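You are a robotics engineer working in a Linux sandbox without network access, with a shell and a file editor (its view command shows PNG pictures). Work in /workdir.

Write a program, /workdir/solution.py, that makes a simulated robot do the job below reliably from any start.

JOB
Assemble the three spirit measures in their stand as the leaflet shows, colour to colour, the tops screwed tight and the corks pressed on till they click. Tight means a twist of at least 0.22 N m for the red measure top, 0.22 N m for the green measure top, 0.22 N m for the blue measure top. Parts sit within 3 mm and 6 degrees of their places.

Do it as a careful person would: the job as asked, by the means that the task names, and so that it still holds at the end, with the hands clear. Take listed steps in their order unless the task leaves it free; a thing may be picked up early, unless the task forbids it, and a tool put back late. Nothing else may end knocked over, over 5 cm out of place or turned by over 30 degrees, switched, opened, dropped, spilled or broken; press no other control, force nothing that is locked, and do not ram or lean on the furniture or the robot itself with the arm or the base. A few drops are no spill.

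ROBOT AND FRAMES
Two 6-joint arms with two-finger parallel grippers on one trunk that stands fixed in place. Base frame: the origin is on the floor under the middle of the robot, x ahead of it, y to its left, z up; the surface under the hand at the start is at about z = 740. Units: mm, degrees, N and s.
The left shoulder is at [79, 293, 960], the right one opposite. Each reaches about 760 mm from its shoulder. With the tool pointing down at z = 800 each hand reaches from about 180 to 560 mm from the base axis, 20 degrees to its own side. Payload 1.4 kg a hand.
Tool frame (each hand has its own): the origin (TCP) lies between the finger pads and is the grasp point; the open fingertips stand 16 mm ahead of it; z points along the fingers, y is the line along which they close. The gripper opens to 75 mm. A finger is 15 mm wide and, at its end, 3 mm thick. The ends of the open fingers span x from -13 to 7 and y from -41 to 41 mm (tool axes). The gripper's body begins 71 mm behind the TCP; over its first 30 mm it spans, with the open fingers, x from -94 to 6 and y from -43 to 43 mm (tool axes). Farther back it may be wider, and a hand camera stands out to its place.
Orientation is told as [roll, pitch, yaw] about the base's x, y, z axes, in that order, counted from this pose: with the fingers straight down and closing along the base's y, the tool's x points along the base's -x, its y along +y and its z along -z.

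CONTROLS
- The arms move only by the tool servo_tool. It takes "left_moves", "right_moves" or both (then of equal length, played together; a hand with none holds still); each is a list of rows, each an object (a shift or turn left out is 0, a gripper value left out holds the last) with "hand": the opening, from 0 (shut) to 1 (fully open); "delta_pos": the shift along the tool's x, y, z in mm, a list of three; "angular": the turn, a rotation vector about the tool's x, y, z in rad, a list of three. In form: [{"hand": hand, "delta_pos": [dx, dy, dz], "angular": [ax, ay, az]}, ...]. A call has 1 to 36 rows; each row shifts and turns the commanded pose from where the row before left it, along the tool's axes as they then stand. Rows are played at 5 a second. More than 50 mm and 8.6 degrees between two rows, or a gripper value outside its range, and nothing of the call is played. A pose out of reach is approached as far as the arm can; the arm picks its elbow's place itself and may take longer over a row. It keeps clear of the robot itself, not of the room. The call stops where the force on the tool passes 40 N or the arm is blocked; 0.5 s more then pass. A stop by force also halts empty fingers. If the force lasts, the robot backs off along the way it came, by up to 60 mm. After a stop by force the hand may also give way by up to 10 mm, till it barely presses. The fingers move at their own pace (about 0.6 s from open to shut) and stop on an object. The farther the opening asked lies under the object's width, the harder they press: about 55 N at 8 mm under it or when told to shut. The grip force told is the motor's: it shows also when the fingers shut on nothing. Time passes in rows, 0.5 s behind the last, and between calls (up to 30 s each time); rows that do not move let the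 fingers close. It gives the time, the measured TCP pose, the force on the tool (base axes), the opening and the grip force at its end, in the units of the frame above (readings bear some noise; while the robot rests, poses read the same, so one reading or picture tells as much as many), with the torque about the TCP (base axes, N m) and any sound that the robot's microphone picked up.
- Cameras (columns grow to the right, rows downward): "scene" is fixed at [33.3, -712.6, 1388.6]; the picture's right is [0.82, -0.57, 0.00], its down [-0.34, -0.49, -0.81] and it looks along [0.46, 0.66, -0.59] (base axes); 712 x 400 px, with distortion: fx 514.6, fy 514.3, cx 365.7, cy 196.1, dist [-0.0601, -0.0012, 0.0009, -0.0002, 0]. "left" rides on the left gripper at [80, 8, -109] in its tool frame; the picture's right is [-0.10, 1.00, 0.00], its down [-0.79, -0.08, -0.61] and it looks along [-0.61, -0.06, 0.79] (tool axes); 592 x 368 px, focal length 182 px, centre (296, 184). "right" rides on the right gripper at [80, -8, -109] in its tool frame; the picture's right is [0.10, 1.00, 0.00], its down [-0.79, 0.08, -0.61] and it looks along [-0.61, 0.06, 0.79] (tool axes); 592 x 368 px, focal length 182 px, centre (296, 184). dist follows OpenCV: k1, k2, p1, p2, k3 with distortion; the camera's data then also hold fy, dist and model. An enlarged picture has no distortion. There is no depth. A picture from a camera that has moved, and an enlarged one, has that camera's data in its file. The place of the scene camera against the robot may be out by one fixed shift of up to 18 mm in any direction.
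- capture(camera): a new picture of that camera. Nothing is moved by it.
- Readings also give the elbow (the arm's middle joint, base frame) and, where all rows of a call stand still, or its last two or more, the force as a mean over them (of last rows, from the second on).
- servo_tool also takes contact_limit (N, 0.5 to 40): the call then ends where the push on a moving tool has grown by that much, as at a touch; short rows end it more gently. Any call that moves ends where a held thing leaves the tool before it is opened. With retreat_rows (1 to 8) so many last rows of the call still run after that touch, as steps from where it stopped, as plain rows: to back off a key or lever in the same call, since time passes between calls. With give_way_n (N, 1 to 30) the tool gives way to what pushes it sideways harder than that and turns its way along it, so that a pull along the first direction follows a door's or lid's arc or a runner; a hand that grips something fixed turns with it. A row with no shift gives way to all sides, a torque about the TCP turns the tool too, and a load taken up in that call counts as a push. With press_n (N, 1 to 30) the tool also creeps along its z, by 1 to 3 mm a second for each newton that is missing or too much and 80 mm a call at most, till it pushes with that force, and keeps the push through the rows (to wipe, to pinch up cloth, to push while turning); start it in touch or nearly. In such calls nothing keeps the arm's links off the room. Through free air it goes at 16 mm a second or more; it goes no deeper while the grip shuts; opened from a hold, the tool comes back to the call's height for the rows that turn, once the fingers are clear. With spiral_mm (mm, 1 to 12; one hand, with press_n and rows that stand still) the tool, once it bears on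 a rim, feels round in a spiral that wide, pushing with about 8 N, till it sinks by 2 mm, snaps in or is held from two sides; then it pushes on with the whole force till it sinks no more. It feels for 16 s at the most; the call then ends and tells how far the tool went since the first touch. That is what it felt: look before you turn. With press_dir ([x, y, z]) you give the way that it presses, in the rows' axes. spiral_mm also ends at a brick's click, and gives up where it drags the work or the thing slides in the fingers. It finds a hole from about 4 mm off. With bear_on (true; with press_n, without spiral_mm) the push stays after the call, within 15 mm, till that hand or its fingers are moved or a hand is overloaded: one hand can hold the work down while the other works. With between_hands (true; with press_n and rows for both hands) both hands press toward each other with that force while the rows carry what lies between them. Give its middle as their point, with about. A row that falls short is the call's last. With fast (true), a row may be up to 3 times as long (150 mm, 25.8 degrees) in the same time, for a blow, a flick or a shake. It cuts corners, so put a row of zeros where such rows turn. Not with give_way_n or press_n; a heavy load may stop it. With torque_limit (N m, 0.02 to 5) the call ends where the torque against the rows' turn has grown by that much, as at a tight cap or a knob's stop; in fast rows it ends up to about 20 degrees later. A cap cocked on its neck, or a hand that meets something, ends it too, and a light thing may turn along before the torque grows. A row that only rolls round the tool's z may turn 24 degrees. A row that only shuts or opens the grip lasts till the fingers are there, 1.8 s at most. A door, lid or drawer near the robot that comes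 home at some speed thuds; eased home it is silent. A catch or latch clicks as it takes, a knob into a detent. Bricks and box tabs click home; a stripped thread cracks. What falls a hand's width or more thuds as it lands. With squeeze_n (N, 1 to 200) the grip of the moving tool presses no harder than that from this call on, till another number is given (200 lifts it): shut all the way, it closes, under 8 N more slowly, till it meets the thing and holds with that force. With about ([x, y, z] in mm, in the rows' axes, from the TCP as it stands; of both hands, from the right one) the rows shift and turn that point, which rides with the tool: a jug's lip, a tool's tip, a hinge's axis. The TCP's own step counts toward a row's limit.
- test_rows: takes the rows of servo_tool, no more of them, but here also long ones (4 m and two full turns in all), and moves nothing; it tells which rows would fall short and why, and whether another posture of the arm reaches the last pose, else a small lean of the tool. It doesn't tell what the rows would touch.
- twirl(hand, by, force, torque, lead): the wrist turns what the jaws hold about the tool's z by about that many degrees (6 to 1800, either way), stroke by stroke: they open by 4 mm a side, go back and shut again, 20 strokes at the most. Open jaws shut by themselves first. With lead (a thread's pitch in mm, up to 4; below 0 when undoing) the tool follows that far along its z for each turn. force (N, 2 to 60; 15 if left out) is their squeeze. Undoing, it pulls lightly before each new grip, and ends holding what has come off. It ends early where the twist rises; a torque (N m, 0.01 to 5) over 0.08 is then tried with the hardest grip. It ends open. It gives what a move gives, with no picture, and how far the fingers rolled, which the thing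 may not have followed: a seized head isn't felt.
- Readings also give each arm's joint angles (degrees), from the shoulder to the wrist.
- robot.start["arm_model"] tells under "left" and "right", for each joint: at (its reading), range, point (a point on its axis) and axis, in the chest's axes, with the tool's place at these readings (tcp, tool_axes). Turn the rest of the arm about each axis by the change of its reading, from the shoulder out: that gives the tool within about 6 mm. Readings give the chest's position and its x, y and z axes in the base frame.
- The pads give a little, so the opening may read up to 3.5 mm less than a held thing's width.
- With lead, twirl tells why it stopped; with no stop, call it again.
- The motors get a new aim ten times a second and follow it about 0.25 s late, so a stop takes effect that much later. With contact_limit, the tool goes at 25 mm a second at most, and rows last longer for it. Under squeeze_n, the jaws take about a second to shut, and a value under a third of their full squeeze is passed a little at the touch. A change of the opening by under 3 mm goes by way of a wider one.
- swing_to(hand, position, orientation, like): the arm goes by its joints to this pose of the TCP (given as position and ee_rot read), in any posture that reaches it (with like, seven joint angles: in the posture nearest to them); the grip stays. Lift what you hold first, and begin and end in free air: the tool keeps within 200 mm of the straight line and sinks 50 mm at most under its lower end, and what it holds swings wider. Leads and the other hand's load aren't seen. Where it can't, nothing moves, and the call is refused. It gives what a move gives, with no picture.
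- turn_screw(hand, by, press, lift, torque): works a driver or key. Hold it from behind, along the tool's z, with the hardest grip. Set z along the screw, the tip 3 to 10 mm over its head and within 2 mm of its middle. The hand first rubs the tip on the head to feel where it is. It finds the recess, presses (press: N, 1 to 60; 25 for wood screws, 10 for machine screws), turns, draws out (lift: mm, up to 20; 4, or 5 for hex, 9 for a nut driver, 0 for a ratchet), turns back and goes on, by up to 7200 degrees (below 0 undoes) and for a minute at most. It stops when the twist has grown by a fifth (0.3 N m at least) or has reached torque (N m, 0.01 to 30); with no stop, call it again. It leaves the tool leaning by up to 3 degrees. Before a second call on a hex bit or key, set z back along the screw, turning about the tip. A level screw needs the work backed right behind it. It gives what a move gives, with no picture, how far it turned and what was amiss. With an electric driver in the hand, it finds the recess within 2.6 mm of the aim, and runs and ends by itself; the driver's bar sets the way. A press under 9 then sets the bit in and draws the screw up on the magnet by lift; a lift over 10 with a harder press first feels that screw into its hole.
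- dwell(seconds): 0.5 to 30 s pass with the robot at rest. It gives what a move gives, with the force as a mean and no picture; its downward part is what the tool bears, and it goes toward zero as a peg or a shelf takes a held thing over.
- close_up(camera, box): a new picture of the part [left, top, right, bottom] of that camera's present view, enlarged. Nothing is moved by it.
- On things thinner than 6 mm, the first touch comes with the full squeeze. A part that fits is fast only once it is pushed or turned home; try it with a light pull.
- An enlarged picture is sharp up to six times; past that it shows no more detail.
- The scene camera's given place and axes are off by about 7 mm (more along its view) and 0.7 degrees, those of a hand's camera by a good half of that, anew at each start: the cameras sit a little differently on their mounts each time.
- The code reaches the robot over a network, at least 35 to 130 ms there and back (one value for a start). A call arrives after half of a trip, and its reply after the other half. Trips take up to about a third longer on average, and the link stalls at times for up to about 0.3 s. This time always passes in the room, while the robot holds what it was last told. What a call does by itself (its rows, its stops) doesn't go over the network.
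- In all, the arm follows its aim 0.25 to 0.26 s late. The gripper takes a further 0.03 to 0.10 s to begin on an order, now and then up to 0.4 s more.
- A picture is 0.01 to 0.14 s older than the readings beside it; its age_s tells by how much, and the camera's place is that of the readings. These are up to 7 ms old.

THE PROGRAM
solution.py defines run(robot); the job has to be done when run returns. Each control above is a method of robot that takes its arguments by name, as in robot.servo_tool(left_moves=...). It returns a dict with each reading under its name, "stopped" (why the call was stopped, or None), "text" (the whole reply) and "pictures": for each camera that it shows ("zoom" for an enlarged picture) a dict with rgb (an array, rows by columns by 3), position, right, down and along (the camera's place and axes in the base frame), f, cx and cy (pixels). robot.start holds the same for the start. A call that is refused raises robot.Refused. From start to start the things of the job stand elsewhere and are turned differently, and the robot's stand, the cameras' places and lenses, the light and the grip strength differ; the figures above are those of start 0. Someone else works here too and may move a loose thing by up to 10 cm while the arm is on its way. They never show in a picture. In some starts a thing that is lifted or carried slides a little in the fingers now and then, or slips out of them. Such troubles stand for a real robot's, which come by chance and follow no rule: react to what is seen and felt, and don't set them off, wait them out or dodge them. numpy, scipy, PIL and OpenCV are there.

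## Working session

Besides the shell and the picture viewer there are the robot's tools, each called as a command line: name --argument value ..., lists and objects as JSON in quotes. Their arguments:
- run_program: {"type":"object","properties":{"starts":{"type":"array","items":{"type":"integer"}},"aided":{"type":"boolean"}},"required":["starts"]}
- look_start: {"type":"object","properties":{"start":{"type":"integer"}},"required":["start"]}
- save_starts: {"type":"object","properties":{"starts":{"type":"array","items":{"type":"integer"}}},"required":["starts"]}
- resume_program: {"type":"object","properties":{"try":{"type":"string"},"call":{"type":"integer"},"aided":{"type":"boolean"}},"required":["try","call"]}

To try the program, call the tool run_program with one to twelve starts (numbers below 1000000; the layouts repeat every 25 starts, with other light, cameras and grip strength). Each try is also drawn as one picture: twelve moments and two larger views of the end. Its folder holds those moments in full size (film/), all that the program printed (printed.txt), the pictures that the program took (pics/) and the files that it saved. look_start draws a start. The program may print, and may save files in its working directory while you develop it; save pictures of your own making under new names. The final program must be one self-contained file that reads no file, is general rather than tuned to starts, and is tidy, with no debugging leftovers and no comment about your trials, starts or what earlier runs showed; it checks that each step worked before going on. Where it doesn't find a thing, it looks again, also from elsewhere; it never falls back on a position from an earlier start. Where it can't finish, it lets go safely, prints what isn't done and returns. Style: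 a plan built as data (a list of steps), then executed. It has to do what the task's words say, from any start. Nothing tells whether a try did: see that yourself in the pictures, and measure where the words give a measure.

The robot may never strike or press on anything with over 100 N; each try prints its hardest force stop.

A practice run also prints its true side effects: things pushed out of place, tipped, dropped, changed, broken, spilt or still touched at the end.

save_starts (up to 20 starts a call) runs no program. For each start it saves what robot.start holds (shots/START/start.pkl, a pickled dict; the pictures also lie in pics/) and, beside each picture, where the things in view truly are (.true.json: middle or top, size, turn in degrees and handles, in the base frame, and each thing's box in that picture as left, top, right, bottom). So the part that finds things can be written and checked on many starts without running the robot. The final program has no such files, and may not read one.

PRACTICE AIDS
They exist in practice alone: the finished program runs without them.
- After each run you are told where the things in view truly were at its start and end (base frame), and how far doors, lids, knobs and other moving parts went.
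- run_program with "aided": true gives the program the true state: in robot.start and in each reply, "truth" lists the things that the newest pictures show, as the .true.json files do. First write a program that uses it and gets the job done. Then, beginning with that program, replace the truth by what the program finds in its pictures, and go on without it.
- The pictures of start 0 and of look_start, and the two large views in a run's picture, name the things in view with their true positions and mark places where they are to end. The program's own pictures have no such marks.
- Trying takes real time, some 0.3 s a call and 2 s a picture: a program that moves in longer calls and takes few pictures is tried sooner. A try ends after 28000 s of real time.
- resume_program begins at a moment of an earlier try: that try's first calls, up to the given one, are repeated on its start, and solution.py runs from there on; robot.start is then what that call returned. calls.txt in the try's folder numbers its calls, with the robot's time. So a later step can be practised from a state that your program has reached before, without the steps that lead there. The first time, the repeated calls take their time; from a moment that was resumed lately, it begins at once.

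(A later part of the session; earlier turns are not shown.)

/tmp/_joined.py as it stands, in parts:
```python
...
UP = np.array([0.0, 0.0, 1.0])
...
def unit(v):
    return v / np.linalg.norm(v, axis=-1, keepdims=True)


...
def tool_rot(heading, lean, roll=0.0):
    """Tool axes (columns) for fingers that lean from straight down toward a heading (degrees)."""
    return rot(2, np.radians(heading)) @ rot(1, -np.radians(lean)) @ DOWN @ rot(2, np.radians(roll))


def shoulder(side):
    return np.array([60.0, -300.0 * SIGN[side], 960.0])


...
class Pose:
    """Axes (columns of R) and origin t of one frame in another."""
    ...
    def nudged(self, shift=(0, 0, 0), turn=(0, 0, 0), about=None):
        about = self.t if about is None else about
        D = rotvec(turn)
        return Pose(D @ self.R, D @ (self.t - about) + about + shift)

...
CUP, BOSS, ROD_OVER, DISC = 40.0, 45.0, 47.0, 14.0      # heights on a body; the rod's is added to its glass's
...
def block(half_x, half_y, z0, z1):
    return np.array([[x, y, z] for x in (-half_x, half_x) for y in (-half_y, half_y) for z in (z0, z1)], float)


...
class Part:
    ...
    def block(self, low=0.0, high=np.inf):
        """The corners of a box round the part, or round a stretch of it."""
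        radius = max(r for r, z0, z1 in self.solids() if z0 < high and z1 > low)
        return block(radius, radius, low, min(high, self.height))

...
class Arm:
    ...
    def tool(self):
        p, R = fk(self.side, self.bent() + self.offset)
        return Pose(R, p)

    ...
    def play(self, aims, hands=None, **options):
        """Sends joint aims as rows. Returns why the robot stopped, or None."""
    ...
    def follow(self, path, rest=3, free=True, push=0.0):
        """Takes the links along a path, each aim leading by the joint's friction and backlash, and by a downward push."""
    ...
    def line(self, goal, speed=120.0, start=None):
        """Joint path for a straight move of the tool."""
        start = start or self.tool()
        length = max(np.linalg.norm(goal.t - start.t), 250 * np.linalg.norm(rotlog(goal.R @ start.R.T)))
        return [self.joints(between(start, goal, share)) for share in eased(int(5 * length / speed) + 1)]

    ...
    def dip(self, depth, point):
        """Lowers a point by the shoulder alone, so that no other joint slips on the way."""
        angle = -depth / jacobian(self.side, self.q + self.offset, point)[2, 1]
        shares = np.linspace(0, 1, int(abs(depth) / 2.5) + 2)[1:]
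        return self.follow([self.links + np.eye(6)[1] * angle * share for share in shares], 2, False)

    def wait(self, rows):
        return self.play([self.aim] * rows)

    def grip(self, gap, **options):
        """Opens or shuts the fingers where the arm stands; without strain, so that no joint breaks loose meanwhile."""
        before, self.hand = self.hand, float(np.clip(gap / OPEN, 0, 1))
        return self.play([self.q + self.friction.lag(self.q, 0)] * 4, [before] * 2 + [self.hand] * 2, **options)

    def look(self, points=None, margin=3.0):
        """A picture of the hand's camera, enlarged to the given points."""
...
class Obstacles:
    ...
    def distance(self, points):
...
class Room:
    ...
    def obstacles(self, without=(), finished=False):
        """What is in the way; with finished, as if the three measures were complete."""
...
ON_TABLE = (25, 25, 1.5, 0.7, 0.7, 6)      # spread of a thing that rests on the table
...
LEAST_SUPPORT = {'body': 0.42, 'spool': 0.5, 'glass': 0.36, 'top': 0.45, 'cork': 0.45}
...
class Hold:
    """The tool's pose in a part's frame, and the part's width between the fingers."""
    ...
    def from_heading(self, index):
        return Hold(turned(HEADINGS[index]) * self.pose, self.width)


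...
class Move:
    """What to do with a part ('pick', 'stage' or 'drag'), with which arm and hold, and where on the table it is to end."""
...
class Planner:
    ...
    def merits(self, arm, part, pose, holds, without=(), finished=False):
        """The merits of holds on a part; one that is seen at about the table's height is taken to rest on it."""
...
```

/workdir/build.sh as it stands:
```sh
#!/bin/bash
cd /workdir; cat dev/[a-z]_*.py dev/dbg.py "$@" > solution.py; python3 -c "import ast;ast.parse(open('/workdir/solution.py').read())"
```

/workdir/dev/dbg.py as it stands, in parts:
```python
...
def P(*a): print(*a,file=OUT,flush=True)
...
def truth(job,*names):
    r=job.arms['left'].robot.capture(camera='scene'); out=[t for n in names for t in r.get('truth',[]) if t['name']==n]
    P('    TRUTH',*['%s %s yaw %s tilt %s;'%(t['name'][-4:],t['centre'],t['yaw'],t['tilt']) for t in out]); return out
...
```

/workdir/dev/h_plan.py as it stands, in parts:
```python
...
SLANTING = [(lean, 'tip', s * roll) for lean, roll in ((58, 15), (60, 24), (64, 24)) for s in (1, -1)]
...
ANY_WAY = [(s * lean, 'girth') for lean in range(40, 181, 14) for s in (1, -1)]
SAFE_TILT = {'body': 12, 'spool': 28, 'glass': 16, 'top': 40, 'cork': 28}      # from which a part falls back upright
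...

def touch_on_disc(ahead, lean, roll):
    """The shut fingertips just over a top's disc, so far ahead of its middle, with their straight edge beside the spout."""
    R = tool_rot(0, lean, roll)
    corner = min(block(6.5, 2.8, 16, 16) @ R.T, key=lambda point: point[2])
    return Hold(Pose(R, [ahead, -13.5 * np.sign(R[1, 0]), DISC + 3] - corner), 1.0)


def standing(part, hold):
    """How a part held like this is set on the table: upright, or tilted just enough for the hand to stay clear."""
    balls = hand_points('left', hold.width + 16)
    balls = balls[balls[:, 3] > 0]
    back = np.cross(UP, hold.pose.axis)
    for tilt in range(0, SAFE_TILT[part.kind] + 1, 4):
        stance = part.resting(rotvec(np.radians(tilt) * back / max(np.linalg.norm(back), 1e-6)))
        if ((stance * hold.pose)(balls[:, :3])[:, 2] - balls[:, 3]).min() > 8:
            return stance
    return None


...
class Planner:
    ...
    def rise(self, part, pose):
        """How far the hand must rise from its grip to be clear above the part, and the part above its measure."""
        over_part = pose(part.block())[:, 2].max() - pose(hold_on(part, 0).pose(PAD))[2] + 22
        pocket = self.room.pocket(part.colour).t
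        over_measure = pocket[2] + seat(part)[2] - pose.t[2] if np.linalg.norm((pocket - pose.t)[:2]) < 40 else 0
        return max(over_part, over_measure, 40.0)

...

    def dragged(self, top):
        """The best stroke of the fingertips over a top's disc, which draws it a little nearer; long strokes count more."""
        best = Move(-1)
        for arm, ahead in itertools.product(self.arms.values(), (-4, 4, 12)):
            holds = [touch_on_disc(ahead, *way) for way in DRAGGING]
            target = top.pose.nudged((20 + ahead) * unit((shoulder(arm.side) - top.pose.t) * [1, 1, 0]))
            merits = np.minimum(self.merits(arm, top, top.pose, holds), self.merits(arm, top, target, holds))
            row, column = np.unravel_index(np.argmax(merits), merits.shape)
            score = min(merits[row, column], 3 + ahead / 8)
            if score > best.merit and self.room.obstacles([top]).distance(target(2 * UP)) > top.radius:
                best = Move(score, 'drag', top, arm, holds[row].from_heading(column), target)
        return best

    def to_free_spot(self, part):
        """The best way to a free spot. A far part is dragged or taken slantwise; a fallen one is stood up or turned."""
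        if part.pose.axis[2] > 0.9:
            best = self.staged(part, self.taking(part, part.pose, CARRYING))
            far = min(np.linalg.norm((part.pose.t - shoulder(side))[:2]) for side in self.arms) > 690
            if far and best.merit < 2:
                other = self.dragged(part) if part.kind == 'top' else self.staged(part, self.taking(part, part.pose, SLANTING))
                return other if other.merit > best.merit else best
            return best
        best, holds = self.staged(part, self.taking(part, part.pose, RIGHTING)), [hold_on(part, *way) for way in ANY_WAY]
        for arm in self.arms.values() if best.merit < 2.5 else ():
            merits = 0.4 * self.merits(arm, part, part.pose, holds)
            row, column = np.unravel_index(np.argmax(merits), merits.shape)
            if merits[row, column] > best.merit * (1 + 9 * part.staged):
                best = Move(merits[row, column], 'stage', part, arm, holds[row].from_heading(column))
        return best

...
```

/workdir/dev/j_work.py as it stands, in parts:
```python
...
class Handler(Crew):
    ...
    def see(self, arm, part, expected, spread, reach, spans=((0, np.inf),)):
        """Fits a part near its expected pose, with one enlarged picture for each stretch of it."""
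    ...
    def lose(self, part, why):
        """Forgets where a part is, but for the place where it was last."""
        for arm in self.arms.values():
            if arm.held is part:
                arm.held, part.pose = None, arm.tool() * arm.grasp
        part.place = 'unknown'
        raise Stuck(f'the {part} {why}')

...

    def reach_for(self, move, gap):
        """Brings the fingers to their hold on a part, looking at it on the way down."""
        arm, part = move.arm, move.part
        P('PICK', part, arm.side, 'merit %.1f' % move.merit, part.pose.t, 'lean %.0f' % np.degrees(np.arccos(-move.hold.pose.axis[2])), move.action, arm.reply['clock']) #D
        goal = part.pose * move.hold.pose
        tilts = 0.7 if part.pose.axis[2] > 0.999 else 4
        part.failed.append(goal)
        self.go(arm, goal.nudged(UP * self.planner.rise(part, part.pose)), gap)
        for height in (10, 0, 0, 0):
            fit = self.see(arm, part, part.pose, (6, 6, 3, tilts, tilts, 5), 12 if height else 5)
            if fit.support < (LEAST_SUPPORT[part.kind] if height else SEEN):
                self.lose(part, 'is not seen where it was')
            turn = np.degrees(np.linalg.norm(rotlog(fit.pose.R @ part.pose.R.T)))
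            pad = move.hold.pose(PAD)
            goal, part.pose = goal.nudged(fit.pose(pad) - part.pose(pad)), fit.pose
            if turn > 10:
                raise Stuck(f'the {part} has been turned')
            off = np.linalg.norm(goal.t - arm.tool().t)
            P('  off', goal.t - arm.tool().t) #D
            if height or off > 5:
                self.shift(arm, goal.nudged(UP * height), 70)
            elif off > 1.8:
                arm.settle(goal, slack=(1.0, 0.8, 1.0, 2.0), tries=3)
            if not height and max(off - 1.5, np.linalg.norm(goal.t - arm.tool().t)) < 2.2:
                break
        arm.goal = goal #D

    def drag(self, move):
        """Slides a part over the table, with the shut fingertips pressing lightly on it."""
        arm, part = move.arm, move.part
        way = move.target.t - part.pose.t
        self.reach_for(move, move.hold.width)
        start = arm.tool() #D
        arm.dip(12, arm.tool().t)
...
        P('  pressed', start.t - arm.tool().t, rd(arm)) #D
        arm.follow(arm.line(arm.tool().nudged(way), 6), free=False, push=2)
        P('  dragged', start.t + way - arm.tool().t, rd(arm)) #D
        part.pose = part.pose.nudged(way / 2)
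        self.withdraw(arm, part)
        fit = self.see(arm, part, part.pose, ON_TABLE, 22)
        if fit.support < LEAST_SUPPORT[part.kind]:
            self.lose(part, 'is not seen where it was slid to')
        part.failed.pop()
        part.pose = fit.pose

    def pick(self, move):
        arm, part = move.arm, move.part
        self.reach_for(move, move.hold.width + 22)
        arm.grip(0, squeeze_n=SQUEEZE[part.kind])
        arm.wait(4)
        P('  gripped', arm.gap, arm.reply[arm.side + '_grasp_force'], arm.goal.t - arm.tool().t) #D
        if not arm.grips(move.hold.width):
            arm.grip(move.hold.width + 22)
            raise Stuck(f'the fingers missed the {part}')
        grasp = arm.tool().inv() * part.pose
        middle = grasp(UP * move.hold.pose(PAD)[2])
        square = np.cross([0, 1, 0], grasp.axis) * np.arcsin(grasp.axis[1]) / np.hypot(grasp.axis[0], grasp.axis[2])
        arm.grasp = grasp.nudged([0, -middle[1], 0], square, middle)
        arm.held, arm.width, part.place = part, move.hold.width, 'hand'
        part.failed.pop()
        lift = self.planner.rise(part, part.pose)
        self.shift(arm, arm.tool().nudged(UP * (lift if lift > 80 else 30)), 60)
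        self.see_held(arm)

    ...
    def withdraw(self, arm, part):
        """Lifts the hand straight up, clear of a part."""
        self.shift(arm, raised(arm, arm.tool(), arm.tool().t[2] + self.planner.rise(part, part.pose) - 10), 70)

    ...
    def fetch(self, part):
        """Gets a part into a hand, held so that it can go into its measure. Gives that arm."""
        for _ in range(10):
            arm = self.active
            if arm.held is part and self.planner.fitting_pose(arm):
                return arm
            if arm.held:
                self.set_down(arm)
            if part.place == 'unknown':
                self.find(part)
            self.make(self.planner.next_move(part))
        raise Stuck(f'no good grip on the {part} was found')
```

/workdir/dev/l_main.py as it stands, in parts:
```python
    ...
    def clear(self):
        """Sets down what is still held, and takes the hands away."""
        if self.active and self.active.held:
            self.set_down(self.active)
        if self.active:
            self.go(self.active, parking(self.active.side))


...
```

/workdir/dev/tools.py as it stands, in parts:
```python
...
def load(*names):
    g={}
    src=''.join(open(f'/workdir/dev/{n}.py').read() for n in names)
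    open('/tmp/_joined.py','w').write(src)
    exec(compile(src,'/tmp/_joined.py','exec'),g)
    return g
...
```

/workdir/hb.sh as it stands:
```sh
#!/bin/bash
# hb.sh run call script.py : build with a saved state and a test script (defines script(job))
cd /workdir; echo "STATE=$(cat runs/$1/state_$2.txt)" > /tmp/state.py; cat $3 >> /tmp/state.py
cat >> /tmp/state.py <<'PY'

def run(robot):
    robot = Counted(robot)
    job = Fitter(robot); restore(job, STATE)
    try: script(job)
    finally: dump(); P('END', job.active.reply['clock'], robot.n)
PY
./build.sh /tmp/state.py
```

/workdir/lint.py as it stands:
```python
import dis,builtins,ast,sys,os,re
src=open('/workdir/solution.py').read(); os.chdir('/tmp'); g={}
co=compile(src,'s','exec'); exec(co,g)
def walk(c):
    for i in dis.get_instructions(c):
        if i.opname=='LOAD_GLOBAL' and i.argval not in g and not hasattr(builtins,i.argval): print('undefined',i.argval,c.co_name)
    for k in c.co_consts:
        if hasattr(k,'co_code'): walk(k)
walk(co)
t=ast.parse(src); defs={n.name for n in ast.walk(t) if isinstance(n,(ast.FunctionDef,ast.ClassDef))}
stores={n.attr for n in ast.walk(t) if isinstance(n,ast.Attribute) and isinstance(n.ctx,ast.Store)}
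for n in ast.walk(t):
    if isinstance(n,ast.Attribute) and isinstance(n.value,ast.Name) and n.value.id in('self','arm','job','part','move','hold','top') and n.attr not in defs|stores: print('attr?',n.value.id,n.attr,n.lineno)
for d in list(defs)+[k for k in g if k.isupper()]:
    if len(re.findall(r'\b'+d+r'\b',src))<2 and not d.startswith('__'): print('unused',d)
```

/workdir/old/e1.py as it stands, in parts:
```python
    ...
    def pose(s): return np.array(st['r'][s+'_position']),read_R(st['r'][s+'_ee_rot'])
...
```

```bash
cd /workdir; grep "PICK\|TROUBLE\|gripped\|SET\|dragged" runs/026_start6/out.txt | cut -c1-100
```

```text
PICK blue top right merit 3.6 [ 795.29 -447.69  735.82] lean 69 drag 1326.4
  dragged [ 3.16 -1.57 17.4 ] lag [ 0.4  -1.96  1.86 -0.17  0.02  0.22] F [5.7, -2.1, -1.7] T [0.02,
PICK blue top right merit 4.0 [ 793.82 -448.33  733.65] lean 69 drag 1360.5
  dragged [ 5.53 -1.86 17.01] lag [ 0.41 -2.06  1.16  0.34  0.07  0.15] F [6.1, -0.2, -1.9] T [-0.01
PICK blue top right merit 4.1 [ 792.68 -448.2   733.73] lean 69 drag 1388.2
  dragged [ 6.34 -2.93 16.54] lag [ 0.34 -1.97  1.18 -0.    0.07  0.05] F [4.4, -1.3, -2.3] T [0.04,
PICK blue top right merit 4.1 [ 792.26 -448.35  733.51] lean 69 drag 1413.6
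  dragged [ 6.46 -2.88 16.59] lag [ 0.35 -2.09  1.55  0.13  0.05  0.05] F [5.8, -1.8, -2.9] T [0.0, 
PICK blue top right merit 4.1 [ 791.48 -447.82  733.08] lean 69 drag 1438.0
  dragged [ 6.49 -3.9  18.13] lag [ 0.27 -2.1   1.72 -0.14 -0.07 -0.08] F [6.0, -1.9, -2.0] T [-0.02
PICK blue top right merit 4.1 [ 791.14 -447.19  733.76] lean 69 drag 1462.2
  dragged [ 5.99 -4.49 17.63] lag [ 0.2  -2.12  1.73 -0.33 -0.16  0.18] F [5.9, -1.0, -1.7] T [-0.02
PICK blue top right merit 4.1 [ 789.95 -447.05  733.24] lean 69 drag 1490.2
  dragged [ 7.45 -2.02 17.21] lag [ 0.24 -2.03  1.41 -0.43  0.07  0.2 ] F [4.9, -2.1, -2.0] T [0.02,
PICK blue top right merit 4.1 [ 787.97 -447.15  733.45] lean 69 drag 1518.2
  dragged [ 6.46 -3.07 16.96] lag [ 0.14 -2.01  1.72 -0.74  0.03  0.25] F [6.4, -1.6, -1.8] T [0.03,
PICK blue top right merit 4.3 [ 787.25 -446.89  733.4 ] lean 66 drag 1545.9
  dragged [ 4.96 -3.86 16.95] lag [ 0.05 -2.19  2.42 -1.12  0.05  0.2 ] F [6.3, -2.1, -2.4] T [-0.02
PICK blue top right merit 4.5 [ 787.04 -447.37  733.75] lean 66 drag 1570.1
  dragged [ 6.35 -2.87 16.89] lag [ 0.15 -2.02  2.43 -2.35  0.07  0.24] F [5.8, -1.5, -2.6] T [0.02,
TROUBLE no good grip on the blue top was found 1593.9
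PICK blue top right merit 4.5 [ 785.95 -447.1   733.57] lean 66 drag 1600.8
  dragged [ 7.66 -4.95 17.15] lag [ 0.   -2.24  2.54 -2.02 -0.13  0.27] F [7.0, -1.4, -3.2] T [0.04,
PICK blue top right merit 4.5 [ 784.1  -446.6   733.69] lean 66 drag 1628.2
  dragged [ 8.16 -4.74 17.21] lag [ 0.02 -1.68  2.33 -2.4   0.01  0.04] F [5.0, -1.0, -1.6] T [0.01,
PICK blue top right merit 4.5 [ 783.47 -446.73  733.62] lean 66 drag 1655.1
  dragged [ 8.6  -2.68 15.37] lag [-0.03 -1.28  1.92 -2.34  0.09  0.  ] F [5.3, -1.6, -2.0] T [-0.04
PICK blue top right merit 4.5 [ 780.99 -447.04  733.59] lean 66 drag 1682.7
  dragged [ 8.48 -2.99 18.11] lag [-0.06 -1.21  2.13 -2.94  0.09  0.1 ] F [5.6, -1.3, -2.6] T [0.02,
PICK blue top right merit 4.5 [ 780.25 -446.82  733.63] lean 66 drag 1710.3
  dragged [ 8.8  -0.49 15.04] lag [-0.88 -1.28  2.3  -2.86 -0.12  0.05] F [5.7, -0.9, -1.9] T [0.0, 
PICK blue top right merit 4.5 [ 779.73 -446.89  733.5 ] lean 66 drag 1734.2
  dragged [10.98 -1.38 17.94] lag [-0.86 -1.12  1.76 -2.25 -0.23  0.1 ] F [5.2, -1.3, -2.5] T [0.01,
PICK blue top right merit 4.5 [ 779.35 -446.42  733.71] lean 66 drag 1761.7
  dragged [ 8.77 -0.68 16.7 ] lag [-0.82 -1.44  2.31 -2.37 -0.13  0.3 ] F [5.6, -1.2, -2.3] T [0.02,
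PICK blue top right merit 4.5 [ 778.61 -447.22  733.45] lean 66 drag 1789.3
  dragged [ 9.49 -2.56 17.54] lag [-0.11 -1.17  1.7  -2.45 -0.22  0.16] F [5.5, -1.3, -2.6] T [0.0, 
PICK blue top right merit 4.5 [ 777.39 -446.82  733.46] lean 66 drag 1817.3
  dragged [10.26 -2.78 16.73] lag [-0.11 -0.89  1.52 -2.85 -0.08  0.14] F [5.5, -1.3, -1.9] T [-0.01
PICK blue top right merit 4.5 [ 776.82 -446.45  733.32] lean 66 drag 1844.1
  dragged [ 8.91 -0.61 17.85] lag [-0.84 -0.92  1.96 -2.73 -0.05  0.1 ] F [4.5, -1.7, -3.0] T [0.04,
TROUBLE no good grip on the blue top was found 1872.0
PICK blue top right merit 4.5 [ 775.95 -447.24  733.42] lean 66 drag 1879.0
  dragged [10.82 -1.11 16.55] lag [-0.9  -1.05  1.77 -3.69 -0.57 -0.47] F [4.9, -1.3, -2.2] T [0.0, 
PICK blue top right merit 4.5 [ 774.02 -446.56  733.34] lean 66 drag 1911.0
  dragged [12.03  0.19 16.94] lag [-0.93 -0.8   2.1  -3.23 -0.78 -0.52] F [6.1, -0.8, -2.4] T [0.01,
PICK blue top right merit 4.5 [ 772.13 -446.53  733.08] lean 66 drag 1942.9
  dragged [ 9.92  0.1  16.63] lag [-0.83 -0.66  2.4  -4.27 -0.68 -0.49] F [5.5, -0.8, -1.2] T [0.03,
PICK blue top right merit 4.5 [ 770.83 -446.19  733.13] lean 66 drag 1971.0
  dragged [ 9.96 -0.19 17.29] lag [-0.7  -0.66  2.65 -3.84 -0.46 -0.4 ] F [6.6, -1.2, -3.2] T [0.01,
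PICK blue top right merit 4.5 [ 770.02 -445.88  733.24] lean 66 drag 2002.7
  dragged [ 8.87 -1.76 16.58] lag [-0.88 -1.    3.17 -4.75 -0.6  -0.54] F [5.7, -1.7, -2.8] T [0.03,
PICK blue top right merit 4.5 [ 769.23 -445.15  732.94] lean 66 drag 2030.4
  dragged [12.18 -2.57 19.81] lag [-0.84 -1.27  3.61 -5.53 -0.62 -0.84] F [5.7, -1.6, -2.6] T [0.04,
PICK blue top right merit 4.5 [ 767.71 -444.72  733.4 ] lean 66 drag 2058.2
  dragged [12.64 -2.09 16.64] lag [-0.78 -0.68  3.36 -5.06 -0.57 -0.86] F [5.7, -1.8, -2.3] T [0.04,
PICK blue top right merit 4.5 [ 766.18 -444.19  733.03] lean 62 drag 2086.1
  dragged [10.63 -2.24 18.44] lag [-0.28 -0.76  3.76 -4.18  0.21  0.31] F [5.3, -1.1, -1.7] T [-0.02
PICK blue top right merit 4.5 [ 767.01 -442.49  733.61] lean 62 drag 2120.4
  dragged [11.2  -1.2  15.21] lag [-0.85 -0.96  3.57 -5.09  0.07  0.21] F [5.6, -0.4, -1.7] T [-0.02
PICK blue top right merit 4.5 [ 766.34 -444.81  733.58] lean 62 drag 2148.1
  dragged [12.22 -1.77 17.23] lag [-0.83 -0.88  3.43 -4.74  0.03  0.12] F [5.8, -0.7, -1.4] T [0.02,
TROUBLE no good grip on the blue top was found 2176.0
```

```bash
cd /workdir; cat > /tmp/s1.py <<'EOF'
def script(job):
    p=job.room.parts['top','blue']; arm=job.arms['right']; pl=job.planner
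    def hold(lean, roll, gap=28.0, ahead=2.0):
        R = tool_rot(0, lean, roll)
        corner = R @ [7, -gap / 2 * np.sign(R[2, 1]), 16]
        return Hold(Pose(R, [ahead, -11.5 * np.sign(R[1, 0]), DISC + 4.5] - corner), gap-22)
    for k in range(2):
        for roll in (30,35,40,44,48,52):
            holds=[hold(l,s*roll) for l in range(56,72,2) for s in (1,-1)]
            m=pl.merits(arm,p,p.pose,holds); row,col=np.unravel_index(np.argmax(m),m.shape); P('roll',roll,m.max())
            if m.max()>0.5: break
        move=Move(m.max(),'drag',p,arm,holds[row].from_heading(col))
        way=30*unit((shoulder('right')-p.pose.t)*[1,1,0])
        job.reach_for(move, 28.0); truth(job,'blue measure top')
        start=arm.tool(); arm.dip(8, arm.tool().t); arm.follow([arm.links], free=False, push=2); P(arm.tool().t-start.t); truth(job,'blue measure top')
        arm.hand=0.0; arm.play([arm.aim]*8, squeeze_n=8); P(arm.tool().t-start.t, arm.gap); truth(job,'blue measure top')
        v=job.look(arm,p.pose(p.block()),[p],25); cv2.imwrite('pinch%d.png'%k,v.rgb[::-1,::-1,::-1])
        arm.follow(arm.line(arm.tool().nudged(way/(2-k)), 25), free=False); P(arm.tool().t-start.t,arm.gap); truth(job,'blue measure top')
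        arm.grip(32); arm.wait(2); truth(job,'blue measure top')
        p.pose=p.pose.nudged(way/(2-k)); job.withdraw(arm,p); truth(job,'blue measure top')
        p.pose=job.see(arm,p,p.pose,ON_TABLE,25).pose; p.failed.clear()
EOF
./hb.sh 020_start6 817 /tmp/s1.py
```

```text
(no output)
```

resume_program --try "020_start6" --call 817 --aided true

```text
start 6: the program ran to its end; ended at 1387 s after 48 calls; force stops 0; side effects: none; picture: runs/027_start6/film.png
truly, at the start (base frame, mm): red measure body middle [703.0, 183.0, 781.0], turned 121.0 degrees; valve spool middle [311.0, -116.0, 750.0], turned -18.0 degrees; short sight glass middle [558.0, 249.0, 758.0], turned 56.0 degrees; green measure body middle [481.0, 400.0, 788.0], turned -131.0 degrees; valve spool middle [340.0, -8.0, 750.0], turned -35.0 degrees; medium sight glass middle [434.0, 42.0, 764.0], turned -86.0 degrees; blue measure body middle [303.0, 132.0, 797.0], turned 157.0 degrees; valve spool middle [410.0, 265.0, 750.0], turned -17.0 degrees; tall sight glass middle [409.0, 168.0, 774.0], turned -41.0 degrees; red measure top middle [456.0, -466.0, 757.0], turned 67.0 degrees; red collared cork middle [358.0, -420.0, 754.0], turned -35.0 degrees; green measure top middle [431.0, -167.0, 757.0], turned -131.0 degrees; green collared cork middle [548.0, -285.0, 754.0], turned -16.0 degrees; blue measure top middle [787.0, -454.0, 757.0], turned 109.0 degrees; blue collared cork middle [349.0, -62.0, 754.0], turned 81.0 degrees
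truly, at the end (base frame, mm): red measure body middle [549.0, 56.0, 789.0], turned 90.0 degrees; valve spool middle [549.0, -134.0, 803.0], turned -39.0 degrees; short sight glass middle [550.0, 56.0, 806.0], turned 35.0 degrees; green measure body middle [550.0, -40.0, 796.0], turned -91.0 degrees; valve spool middle [550.0, 56.0, 803.0], turned -5.0 degrees; medium sight glass middle [550.0, -40.0, 812.0], turned -129.0 degrees; blue measure body middle [549.0, -134.0, 805.0], turned 90.0 degrees; valve spool middle [550.0, -40.0, 803.0], turned -47.0 degrees; tall sight glass middle [550.0, -135.0, 822.0], turned -78.0 degrees; red measure top middle [456.0, -466.0, 757.0], turned 67.0 degrees; red collared cork middle [358.0, -420.0, 754.0], turned -35.0 degrees; green measure top middle [550.0, -40.0, 854.0], turned -146.0 degrees; green collared cork middle [548.0, -285.0, 754.0], turned -16.0 degrees; blue measure top middle [785.0, -463.0, 757.0], turned 132.0 degrees; blue collared cork middle [349.0, -62.0, 754.0], turned 81.0 degrees; leaflet middle [794.0, -120.0, 873.0], turned -99.0 degrees
```

```bash
cd /workdir; head -90 runs/027_start6/out.txt | cut -c1-150 | grep -v "see blue"
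```

```text
roll 30 -0.15505227327801094
roll 35 -0.2717377714112899
roll 40 -0.6026328430452167
roll 44 1.148721771138971
PICK blue top right merit 1.1 [ 795.29 -447.69  735.82] lean 70 drag 1326.4
  off [  3.75   0.1  -45.5 ]
  off [ 2.27 -4.47 -6.55]
  off [ 0.47 -0.48 -0.27]
    TRUTH  top [787.0, -454.0, 757.0] yaw 109.0 tilt 0;
[-1.03  0.2  -4.08]
    TRUTH  top [788.0, -454.0, 757.0] yaw 109.0 tilt 0;
[-0.64  0.12 -2.92] 20.3
    TRUTH  top [787.0, -453.0, 757.0] yaw 109.0 tilt 0;
STOPPED stopped in row 7 (right hand): the held thing left the tool; the commanded pose is now the measured one [-3.7, 1.5, 0.0]
[-8.14  1.82  6.36] 0.0
    TRUTH  top [789.0, -459.0, 757.0] yaw 122.0 tilt 0;
    TRUTH  top [789.0, -459.0, 757.0] yaw 122.0 tilt 0;
    TRUTH  top [789.0, -459.0, 757.0] yaw 122.0 tilt 0;
roll 30 -2.7075412068584455
roll 35 -2.0318768730856163
roll 40 -1.3376171076845593
roll 44 -0.7245469791289452
roll 48 -0.1104996119354837
roll 52 0.4799021270100475
PICK blue top right merit 0.5 [ 798.82 -455.46  733.94] lean 70 drag 1355.3
  off [ -2.82   0.25 -52.01]
  off [ 4.   -0.28 -3.68]
  off [-0.86  0.05 -3.57]
    TRUTH  top [789.0, -459.0, 757.0] yaw 122.0 tilt 0;
[-1.9   0.36 -4.93]
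    TRUTH  top [790.0, -459.0, 757.0] yaw 122.0 tilt 0;
[-0.62  0.07 -1.74] 0.0
    TRUTH  top [788.0, -463.0, 757.0] yaw 131.0 tilt 0;
[-32.44   8.52 -10.25] 0.0
    TRUTH  top [785.0, -463.0, 757.0] yaw 132.0 tilt 0;
    TRUTH  top [785.0, -463.0, 757.0] yaw 132.0 tilt 0;
    TRUTH  top [785.0, -463.0, 757.0] yaw 132.0 tilt 0;
END 1386.7 865
```

```bash
cd /workdir; sed -i 's/arm.dip(8, arm.tool().t); arm.follow(\[arm.links\], free=False, push=2)/arm.dip(10, arm.tool().t); arm.follow([arm.links], free=False, push=3.5)/; s/25), free=False); P(arm.tool().t-start.t,arm.gap)/25), free=False, push=3.5); P(arm.tool().t-start.t,arm.gap)/; s/way=30\*/way=16*/; s/way\/(2-k)/way/g; s/range(2)/range(3)/; s/squeeze_n=8/squeeze_n=6/' /tmp/s1.py; ./hb.sh 020_start6 817 /tmp/s1.py
```

```text
(no output)
```

resume_program --try "020_start6" --call 817 --aided true

```text
start 6: the program ran to its end; ended at 1418 s after 77 calls; force stops 0; side effects: none; picture: runs/028_start6/film.png
truly, at the start (base frame, mm): red measure body middle [703.0, 183.0, 781.0], turned 121.0 degrees; valve spool middle [311.0, -116.0, 750.0], turned -18.0 degrees; short sight glass middle [558.0, 249.0, 758.0], turned 56.0 degrees; green measure body middle [481.0, 400.0, 788.0], turned -131.0 degrees; valve spool middle [340.0, -8.0, 750.0], turned -35.0 degrees; medium sight glass middle [434.0, 42.0, 764.0], turned -86.0 degrees; blue measure body middle [303.0, 132.0, 797.0], turned 157.0 degrees; valve spool middle [410.0, 265.0, 750.0], turned -17.0 degrees; tall sight glass middle [409.0, 168.0, 774.0], turned -41.0 degrees; red measure top middle [456.0, -466.0, 757.0], turned 67.0 degrees; red collared cork middle [358.0, -420.0, 754.0], turned -35.0 degrees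; green measure top middle [431.0, -167.0, 757.0], turned -131.0 degrees; green collared cork middle [548.0, -285.0, 754.0], turned -16.0 degrees; blue measure top middle [787.0, -454.0, 757.0], turned 109.0 degrees; blue collared cork middle [349.0, -62.0, 754.0], turned 81.0 degrees
truly, at the end (base frame, mm): red measure body middle [549.0, 56.0, 789.0], turned 90.0 degrees; valve spool middle [549.0, -134.0, 803.0], turned -39.0 degrees; short sight glass middle [550.0, 56.0, 806.0], turned 35.0 degrees; green measure body middle [550.0, -40.0, 796.0], turned -91.0 degrees; valve spool middle [550.0, 56.0, 803.0], turned -5.0 degrees; medium sight glass middle [550.0, -40.0, 812.0], turned -129.0 degrees; blue measure body middle [549.0, -134.0, 805.0], turned 90.0 degrees; valve spool middle [550.0, -40.0, 803.0], turned -47.0 degrees; tall sight glass middle [550.0, -135.0, 822.0], turned -78.0 degrees; red measure top middle [456.0, -466.0, 757.0], turned 67.0 degrees; red collared cork middle [358.0, -420.0, 754.0], turned -35.0 degrees; green measure top middle [550.0, -40.0, 854.0], turned -146.0 degrees; green collared cork middle [548.0, -285.0, 754.0], turned -16.0 degrees; blue measure top middle [748.0, -444.0, 757.0], turned 109.0 degrees; blue collared cork middle [349.0, -62.0, 754.0], turned 81.0 degrees; leaflet middle [794.0, -120.0, 873.0], turned -99.0 degrees
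```

```bash
cd /workdir; head -90 runs/028_start6/out.txt | cut -c1-150 | grep -v "see blue"
```

```text
roll 30 -0.15505227327801094
roll 35 -0.2717377714112899
roll 40 -0.6026328430452167
roll 44 1.148721771138971
PICK blue top right merit 1.1 [ 795.29 -447.69  735.82] lean 70 drag 1326.4
  off [  4.14   0.75 -45.12]
  off [ 3.34 -4.89 -4.13]
  off [ 1.82 -2.15  1.86]
    TRUTH  top [787.0, -454.0, 757.0] yaw 109.0 tilt 0;
[-2.05  0.39 -4.02]
    TRUTH  top [787.0, -454.0, 757.0] yaw 109.0 tilt 0;
[-1.89  0.36 -3.83] 21.0
    TRUTH  top [787.0, -453.0, 757.0] yaw 109.0 tilt 0;
[-16.89   3.37  -3.59] 20.6
    TRUTH  top [774.0, -450.0, 758.0] yaw 109.0 tilt 2;
    TRUTH  top [774.0, -451.0, 757.0] yaw 108.0 tilt 0;
    TRUTH  top [774.0, -451.0, 757.0] yaw 108.0 tilt 0;
roll 30 -0.03743141421987275
roll 35 1.8575717234453295
PICK blue top right merit 1.9 [ 783.05 -447.67  733.85] lean 66 drag 1359.8
  off [  1.09  -1.36 -44.18]
  off [  0.97   0.97 -10.94]
  off [ 1.02 -0.57  2.44]
    TRUTH  top [774.0, -451.0, 757.0] yaw 108.0 tilt 0;
[-2.58  0.36 -4.83]
    TRUTH  top [774.0, -451.0, 757.0] yaw 108.0 tilt 0;
[-2.12  0.25 -4.04] 19.9
    TRUTH  top [774.0, -450.0, 757.0] yaw 109.0 tilt 1;
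[-15.94   2.23  -4.18] 19.9
    TRUTH  top [762.0, -448.0, 757.0] yaw 109.0 tilt 1;
    TRUTH  top [762.0, -447.0, 757.0] yaw 110.0 tilt 0;
    TRUTH  top [762.0, -447.0, 757.0] yaw 110.0 tilt 0;
roll 30 4.11591955707625
PICK blue top right merit 4.1 [ 770.62 -444.45  734.27] lean 62 drag 1388.2
  off [  1.57  -1.86 -37.58]
  off [ 1.51  0.5  -7.37]
  off [-1.51  0.98 -3.79]
  off [-2.69  1.21 -5.44]
    TRUTH  top [762.0, -447.0, 757.0] yaw 110.0 tilt 0;
[-0.65  0.05 -1.6 ]
    TRUTH  top [762.0, -447.0, 757.0] yaw 110.0 tilt 0;
[-1.3   0.18 -2.39] 19.9
    TRUTH  top [762.0, -447.0, 757.0] yaw 110.0 tilt 1;
[-14.93   2.97  -1.2 ] 19.9
    TRUTH  top [748.0, -444.0, 757.0] yaw 109.0 tilt 1;
    TRUTH  top [748.0, -444.0, 757.0] yaw 109.0 tilt 0;
    TRUTH  top [748.0, -444.0, 757.0] yaw 109.0 tilt 0;
END 1417.3 894
```

```bash
cd /workdir; python3 - <<'EOF'
def sub(f,a,b):
    s=open('dev/'+f).read(); assert s.count(a)==1,(f,a,s.count(a)); open('dev/'+f,'w').write(s.replace(a,b))
s=open('dev/h_plan.py').read()
a=s.index("def touch_on_disc"); b=s.index("def standing(")
s=s[:a]+'''def slanting_pinch(lean, roll):
    """A hold on a top's spout with the hand rolled, which reaches farthest; the lower finger is just over the disc."""
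    R, gap = tool_rot(0, lean, roll), 28.0
    corner = R @ [7, -gap / 2 * np.sign(R[2, 1]), 16]
    return Hold(Pose(R, [2, -11.5 * np.sign(R[1, 0]), DISC + 4.5] - corner), gap - 22)


'''+s[b:]
a=s.index("    def dragged"); b=s.index("    def to_free_spot")
s=s[:a]+'''    def dragged(self, top):
        """The best move that slides a far top nearer; the less the hand is rolled, the better it holds."""
        arm = min(self.arms.values(), key=lambda arm: np.linalg.norm(shoulder(arm.side) - top.pose.t))
        inward, others = unit((shoulder(arm.side) - top.pose.t) * [1, 1, 0]), self.room.obstacles([top])
        way = max([d for d in (20, 35, 50) if others.distance(top.pose.t + d * inward + 2 * UP) > top.radius + 8], default=0)
        target, best = top.pose.nudged(way * inward), Move(-1)
        for roll in (30, 35, 40, 44, 48, 52) if way else ():
            holds = [slanting_pinch(lean, s * roll) for lean in range(56, 74, 2) for s in (1, -1)]
            merits = np.minimum(self.merits(arm, top, top.pose, holds), self.merits(arm, top, target, holds))
            row, column = np.unravel_index(np.argmax(merits), merits.shape)
            if merits[row, column] > best.merit and best.merit < 0.8:
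                best = Move(merits[row, column], 'drag', top, arm, holds[row].from_heading(column), target)
        return best

'''+s[b:]
open('dev/h_plan.py','w').write(s)
sub('h_plan.py',"DRAGGING = [(lean, s * roll) for lean, roll in ((58, 45), (62, 60), (66, 70), (69, 80)) for s in (1, -1)]\n","")
s=open('dev/j_work.py').read()
a=s.index("    def drag("); b=s.index("    def pick(")
s=s[:a]+'''    def drag(self, move):
        """Slides a part over the table in a light pinch, which a slight downward push keeps from riding up."""
        arm, part = move.arm, move.part
        way = move.target.t - part.pose.t
        self.reach_for(move)
        arm.dip(10, arm.tool().t)
        arm.follow([arm.links], free=False, push=3.5)
        arm.hand = 0.0
        arm.play([arm.aim] * 8, squeeze_n=6)
        P('  pinched', arm.gap) #D
        if arm.gap > 10 and not arm.follow(arm.line(arm.tool().nudged(way), 25), free=False, push=3.5):
            part.pose = part.pose.nudged(way)
        arm.grip(32)
        arm.wait(2)
        self.withdraw(arm, part)
        arm.adrift = True
        fit = self.see(arm, part, part.pose, ON_TABLE, 15)
        if fit.support < LEAST_SUPPORT[part.kind]:
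            self.lose(part, 'has not come along')
        part.pose = fit.pose

'''+s[b:]
open('dev/j_work.py','w').write(s)
sub('j_work.py',"def reach_for(self, move, gap):","def reach_for(self, move):")
sub('j_work.py',"self.planner.rise(part, part.pose)), gap)","self.planner.rise(part, part.pose)), move.hold.width + 22)")
sub('j_work.py',"self.reach_for(move, move.hold.width + 22)","self.reach_for(move)")
sub('j_work.py',"for _ in range(10):\n            arm = self.active","for _ in range(7):\n            arm = self.active")
EOF
./build.sh; python3 lint.py; python3 plantest.py 6; python3 - <<'EOF'
import pickle,numpy as np
np.set_printoptions(precision=2,suppress=True,linewidth=170)
for r in ('020_start9','020_start16'):
  L=[e for e in pickle.load(open(f'/workdir/runs/{r}/log.pkl','rb')) if e[0]=='lag']
  for side in ('left','right'):
    B=np.degrees([e[-1][:,0] for e in L if e[1]==side]); print(r,side,len(B)); print(B[::max(len(B)//5,1)])
EOF
```

```text
undefined STATE run
undefined STATE run
6 y-36 rbL46:9 gbL40:13 bbR22:15 rsL28:14 gsL40:13 *bsL10:14 bsR22:14 rgL28:15 ggR34:14 bgR34:15 rtR40:13 [l35 82] gtR34:13 [r40 82] ~btR66:1 *btR52:6 btR28:13 [r30 82] rcR40:13 gcR34:14 bcR28:15 12s
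020_start9 left 143
[[ 0.    0.    0.    0.    0.    0.  ]
 [ 0.13 -0.02 -0.51  0.15  0.14  0.28]
 [-0.07 -0.68  0.09 -0.24  0.21  0.22]
 [ 0.14 -0.32 -0.32  0.17 -0.06  0.  ]
 [ 0.   -0.04 -1.18  0.25  0.27  0.12]
 [-0.27  0.95 -1.67  0.61  0.16  0.18]]
020_start9 right 89
[[ 0.    0.    0.    0.    0.    0.  ]
 [-0.32 -0.01 -0.25  0.01 -0.24 -0.76]
 [-0.09  0.06 -0.48  0.1   0.07 -0.04]
 [-0.21  0.03 -1.08  0.1   0.15 -0.07]
 [ 0.    0.24 -1.02  0.1  -0.18 -0.  ]
 [ 0.01  0.42 -0.94 -0.   -0.01 -0.06]]
020_start16 left 157
[[ 0.    0.    0.    0.    0.    0.  ]
 [-0.23  0.01 -0.61  0.37  0.01 -0.29]
 [ 0.16 -0.16 -0.44 -0.01 -0.04  0.15]
 [ 0.04 -0.13 -0.79  0.18 -0.08  0.03]
 [ 0.09  0.07 -1.16  0.73  0.1   0.18]
 [ 0.03 -0.22 -0.82  0.67  0.41 -0.13]]
020_start16 right 86
[[ 0.    0.    0.    0.    0.    0.  ]
 [ 0.02 -0.27 -0.03 -0.03 -0.12  0.05]
 [-0.16  0.23 -0.53 -0.26 -0.02  0.06]
 [-0.06 -0.47 -0.54 -0.11  0.01 -0.08]
 [-0.05  0.55 -1.53  0.4  -0.28 -0.1 ]
 [-0.16  0.14 -0.4  -0.3  -0.41 -0.08]]
```

```bash
cd /workdir; ls; wc -l dev/*.py; cat build.sh hb.sh rb.sh
```

```text
a1.py
a2.py
a3.py
a4.py
a5.py
a6.py
a7.py
b2.py
bench.py
bias.py
build.sh
c9.py
dev
e10.py
e11.py
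e12.py
e13.py
e6.py
e7.py
e8.py
e9.py
hb.sh
layouts.pkl
lietest.py
lint.py
old
out.txt
p2.py
pics
plantest.py
rb.sh
reach.py
refit.py
refit2.py
runs
scanstat.py
shots
solution.py
st.py
start0
sv.py
sv2.py
test.pkl
   111 dev/a_kin.py
   337 dev/b_vision.py
   186 dev/c_shapes.py
   282 dev/d_arm.py
    37 dev/dbg.py
   146 dev/e_room.py
    66 dev/f_calib.py
    81 dev/g_survey.py
   302 dev/h_plan.py
   177 dev/i_job.py
   205 dev/j_work.py
   256 dev/k_fit.py
    79 dev/l_main.py
    12 dev/mont.py
    18 dev/plot.py
    64 dev/tools.py
  2359 total
#!/bin/bash
cd /workdir; cat dev/[a-z]_*.py dev/dbg.py "$@" > solution.py; python3 -c "import ast;ast.parse(open('/workdir/solution.py').read())"
#!/bin/bash
# hb.sh run call script.py : build with a saved state and a test script (defines script(job))
cd /workdir; echo "STATE=$(cat runs/$1/state_$2.txt)" > /tmp/state.py; cat $3 >> /tmp/state.py
cat >> /tmp/state.py <<'PY'

def run(robot):
    robot = Counted(robot)
    job = Fitter(robot); restore(job, STATE)
    try: script(job)
    finally: dump(); P('END', job.active.reply['clock'], robot.n)
PY
./build.sh /tmp/state.py
#!/bin/bash
# rb.sh run call [steps] : build with a saved state
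cd /workdir; echo "STATE=$(cat runs/$1/state_$2.txt)" > /tmp/state.py; echo "STEPS=${3:-99}" >> /tmp/state.py; ./build.sh /tmp/state.py
```

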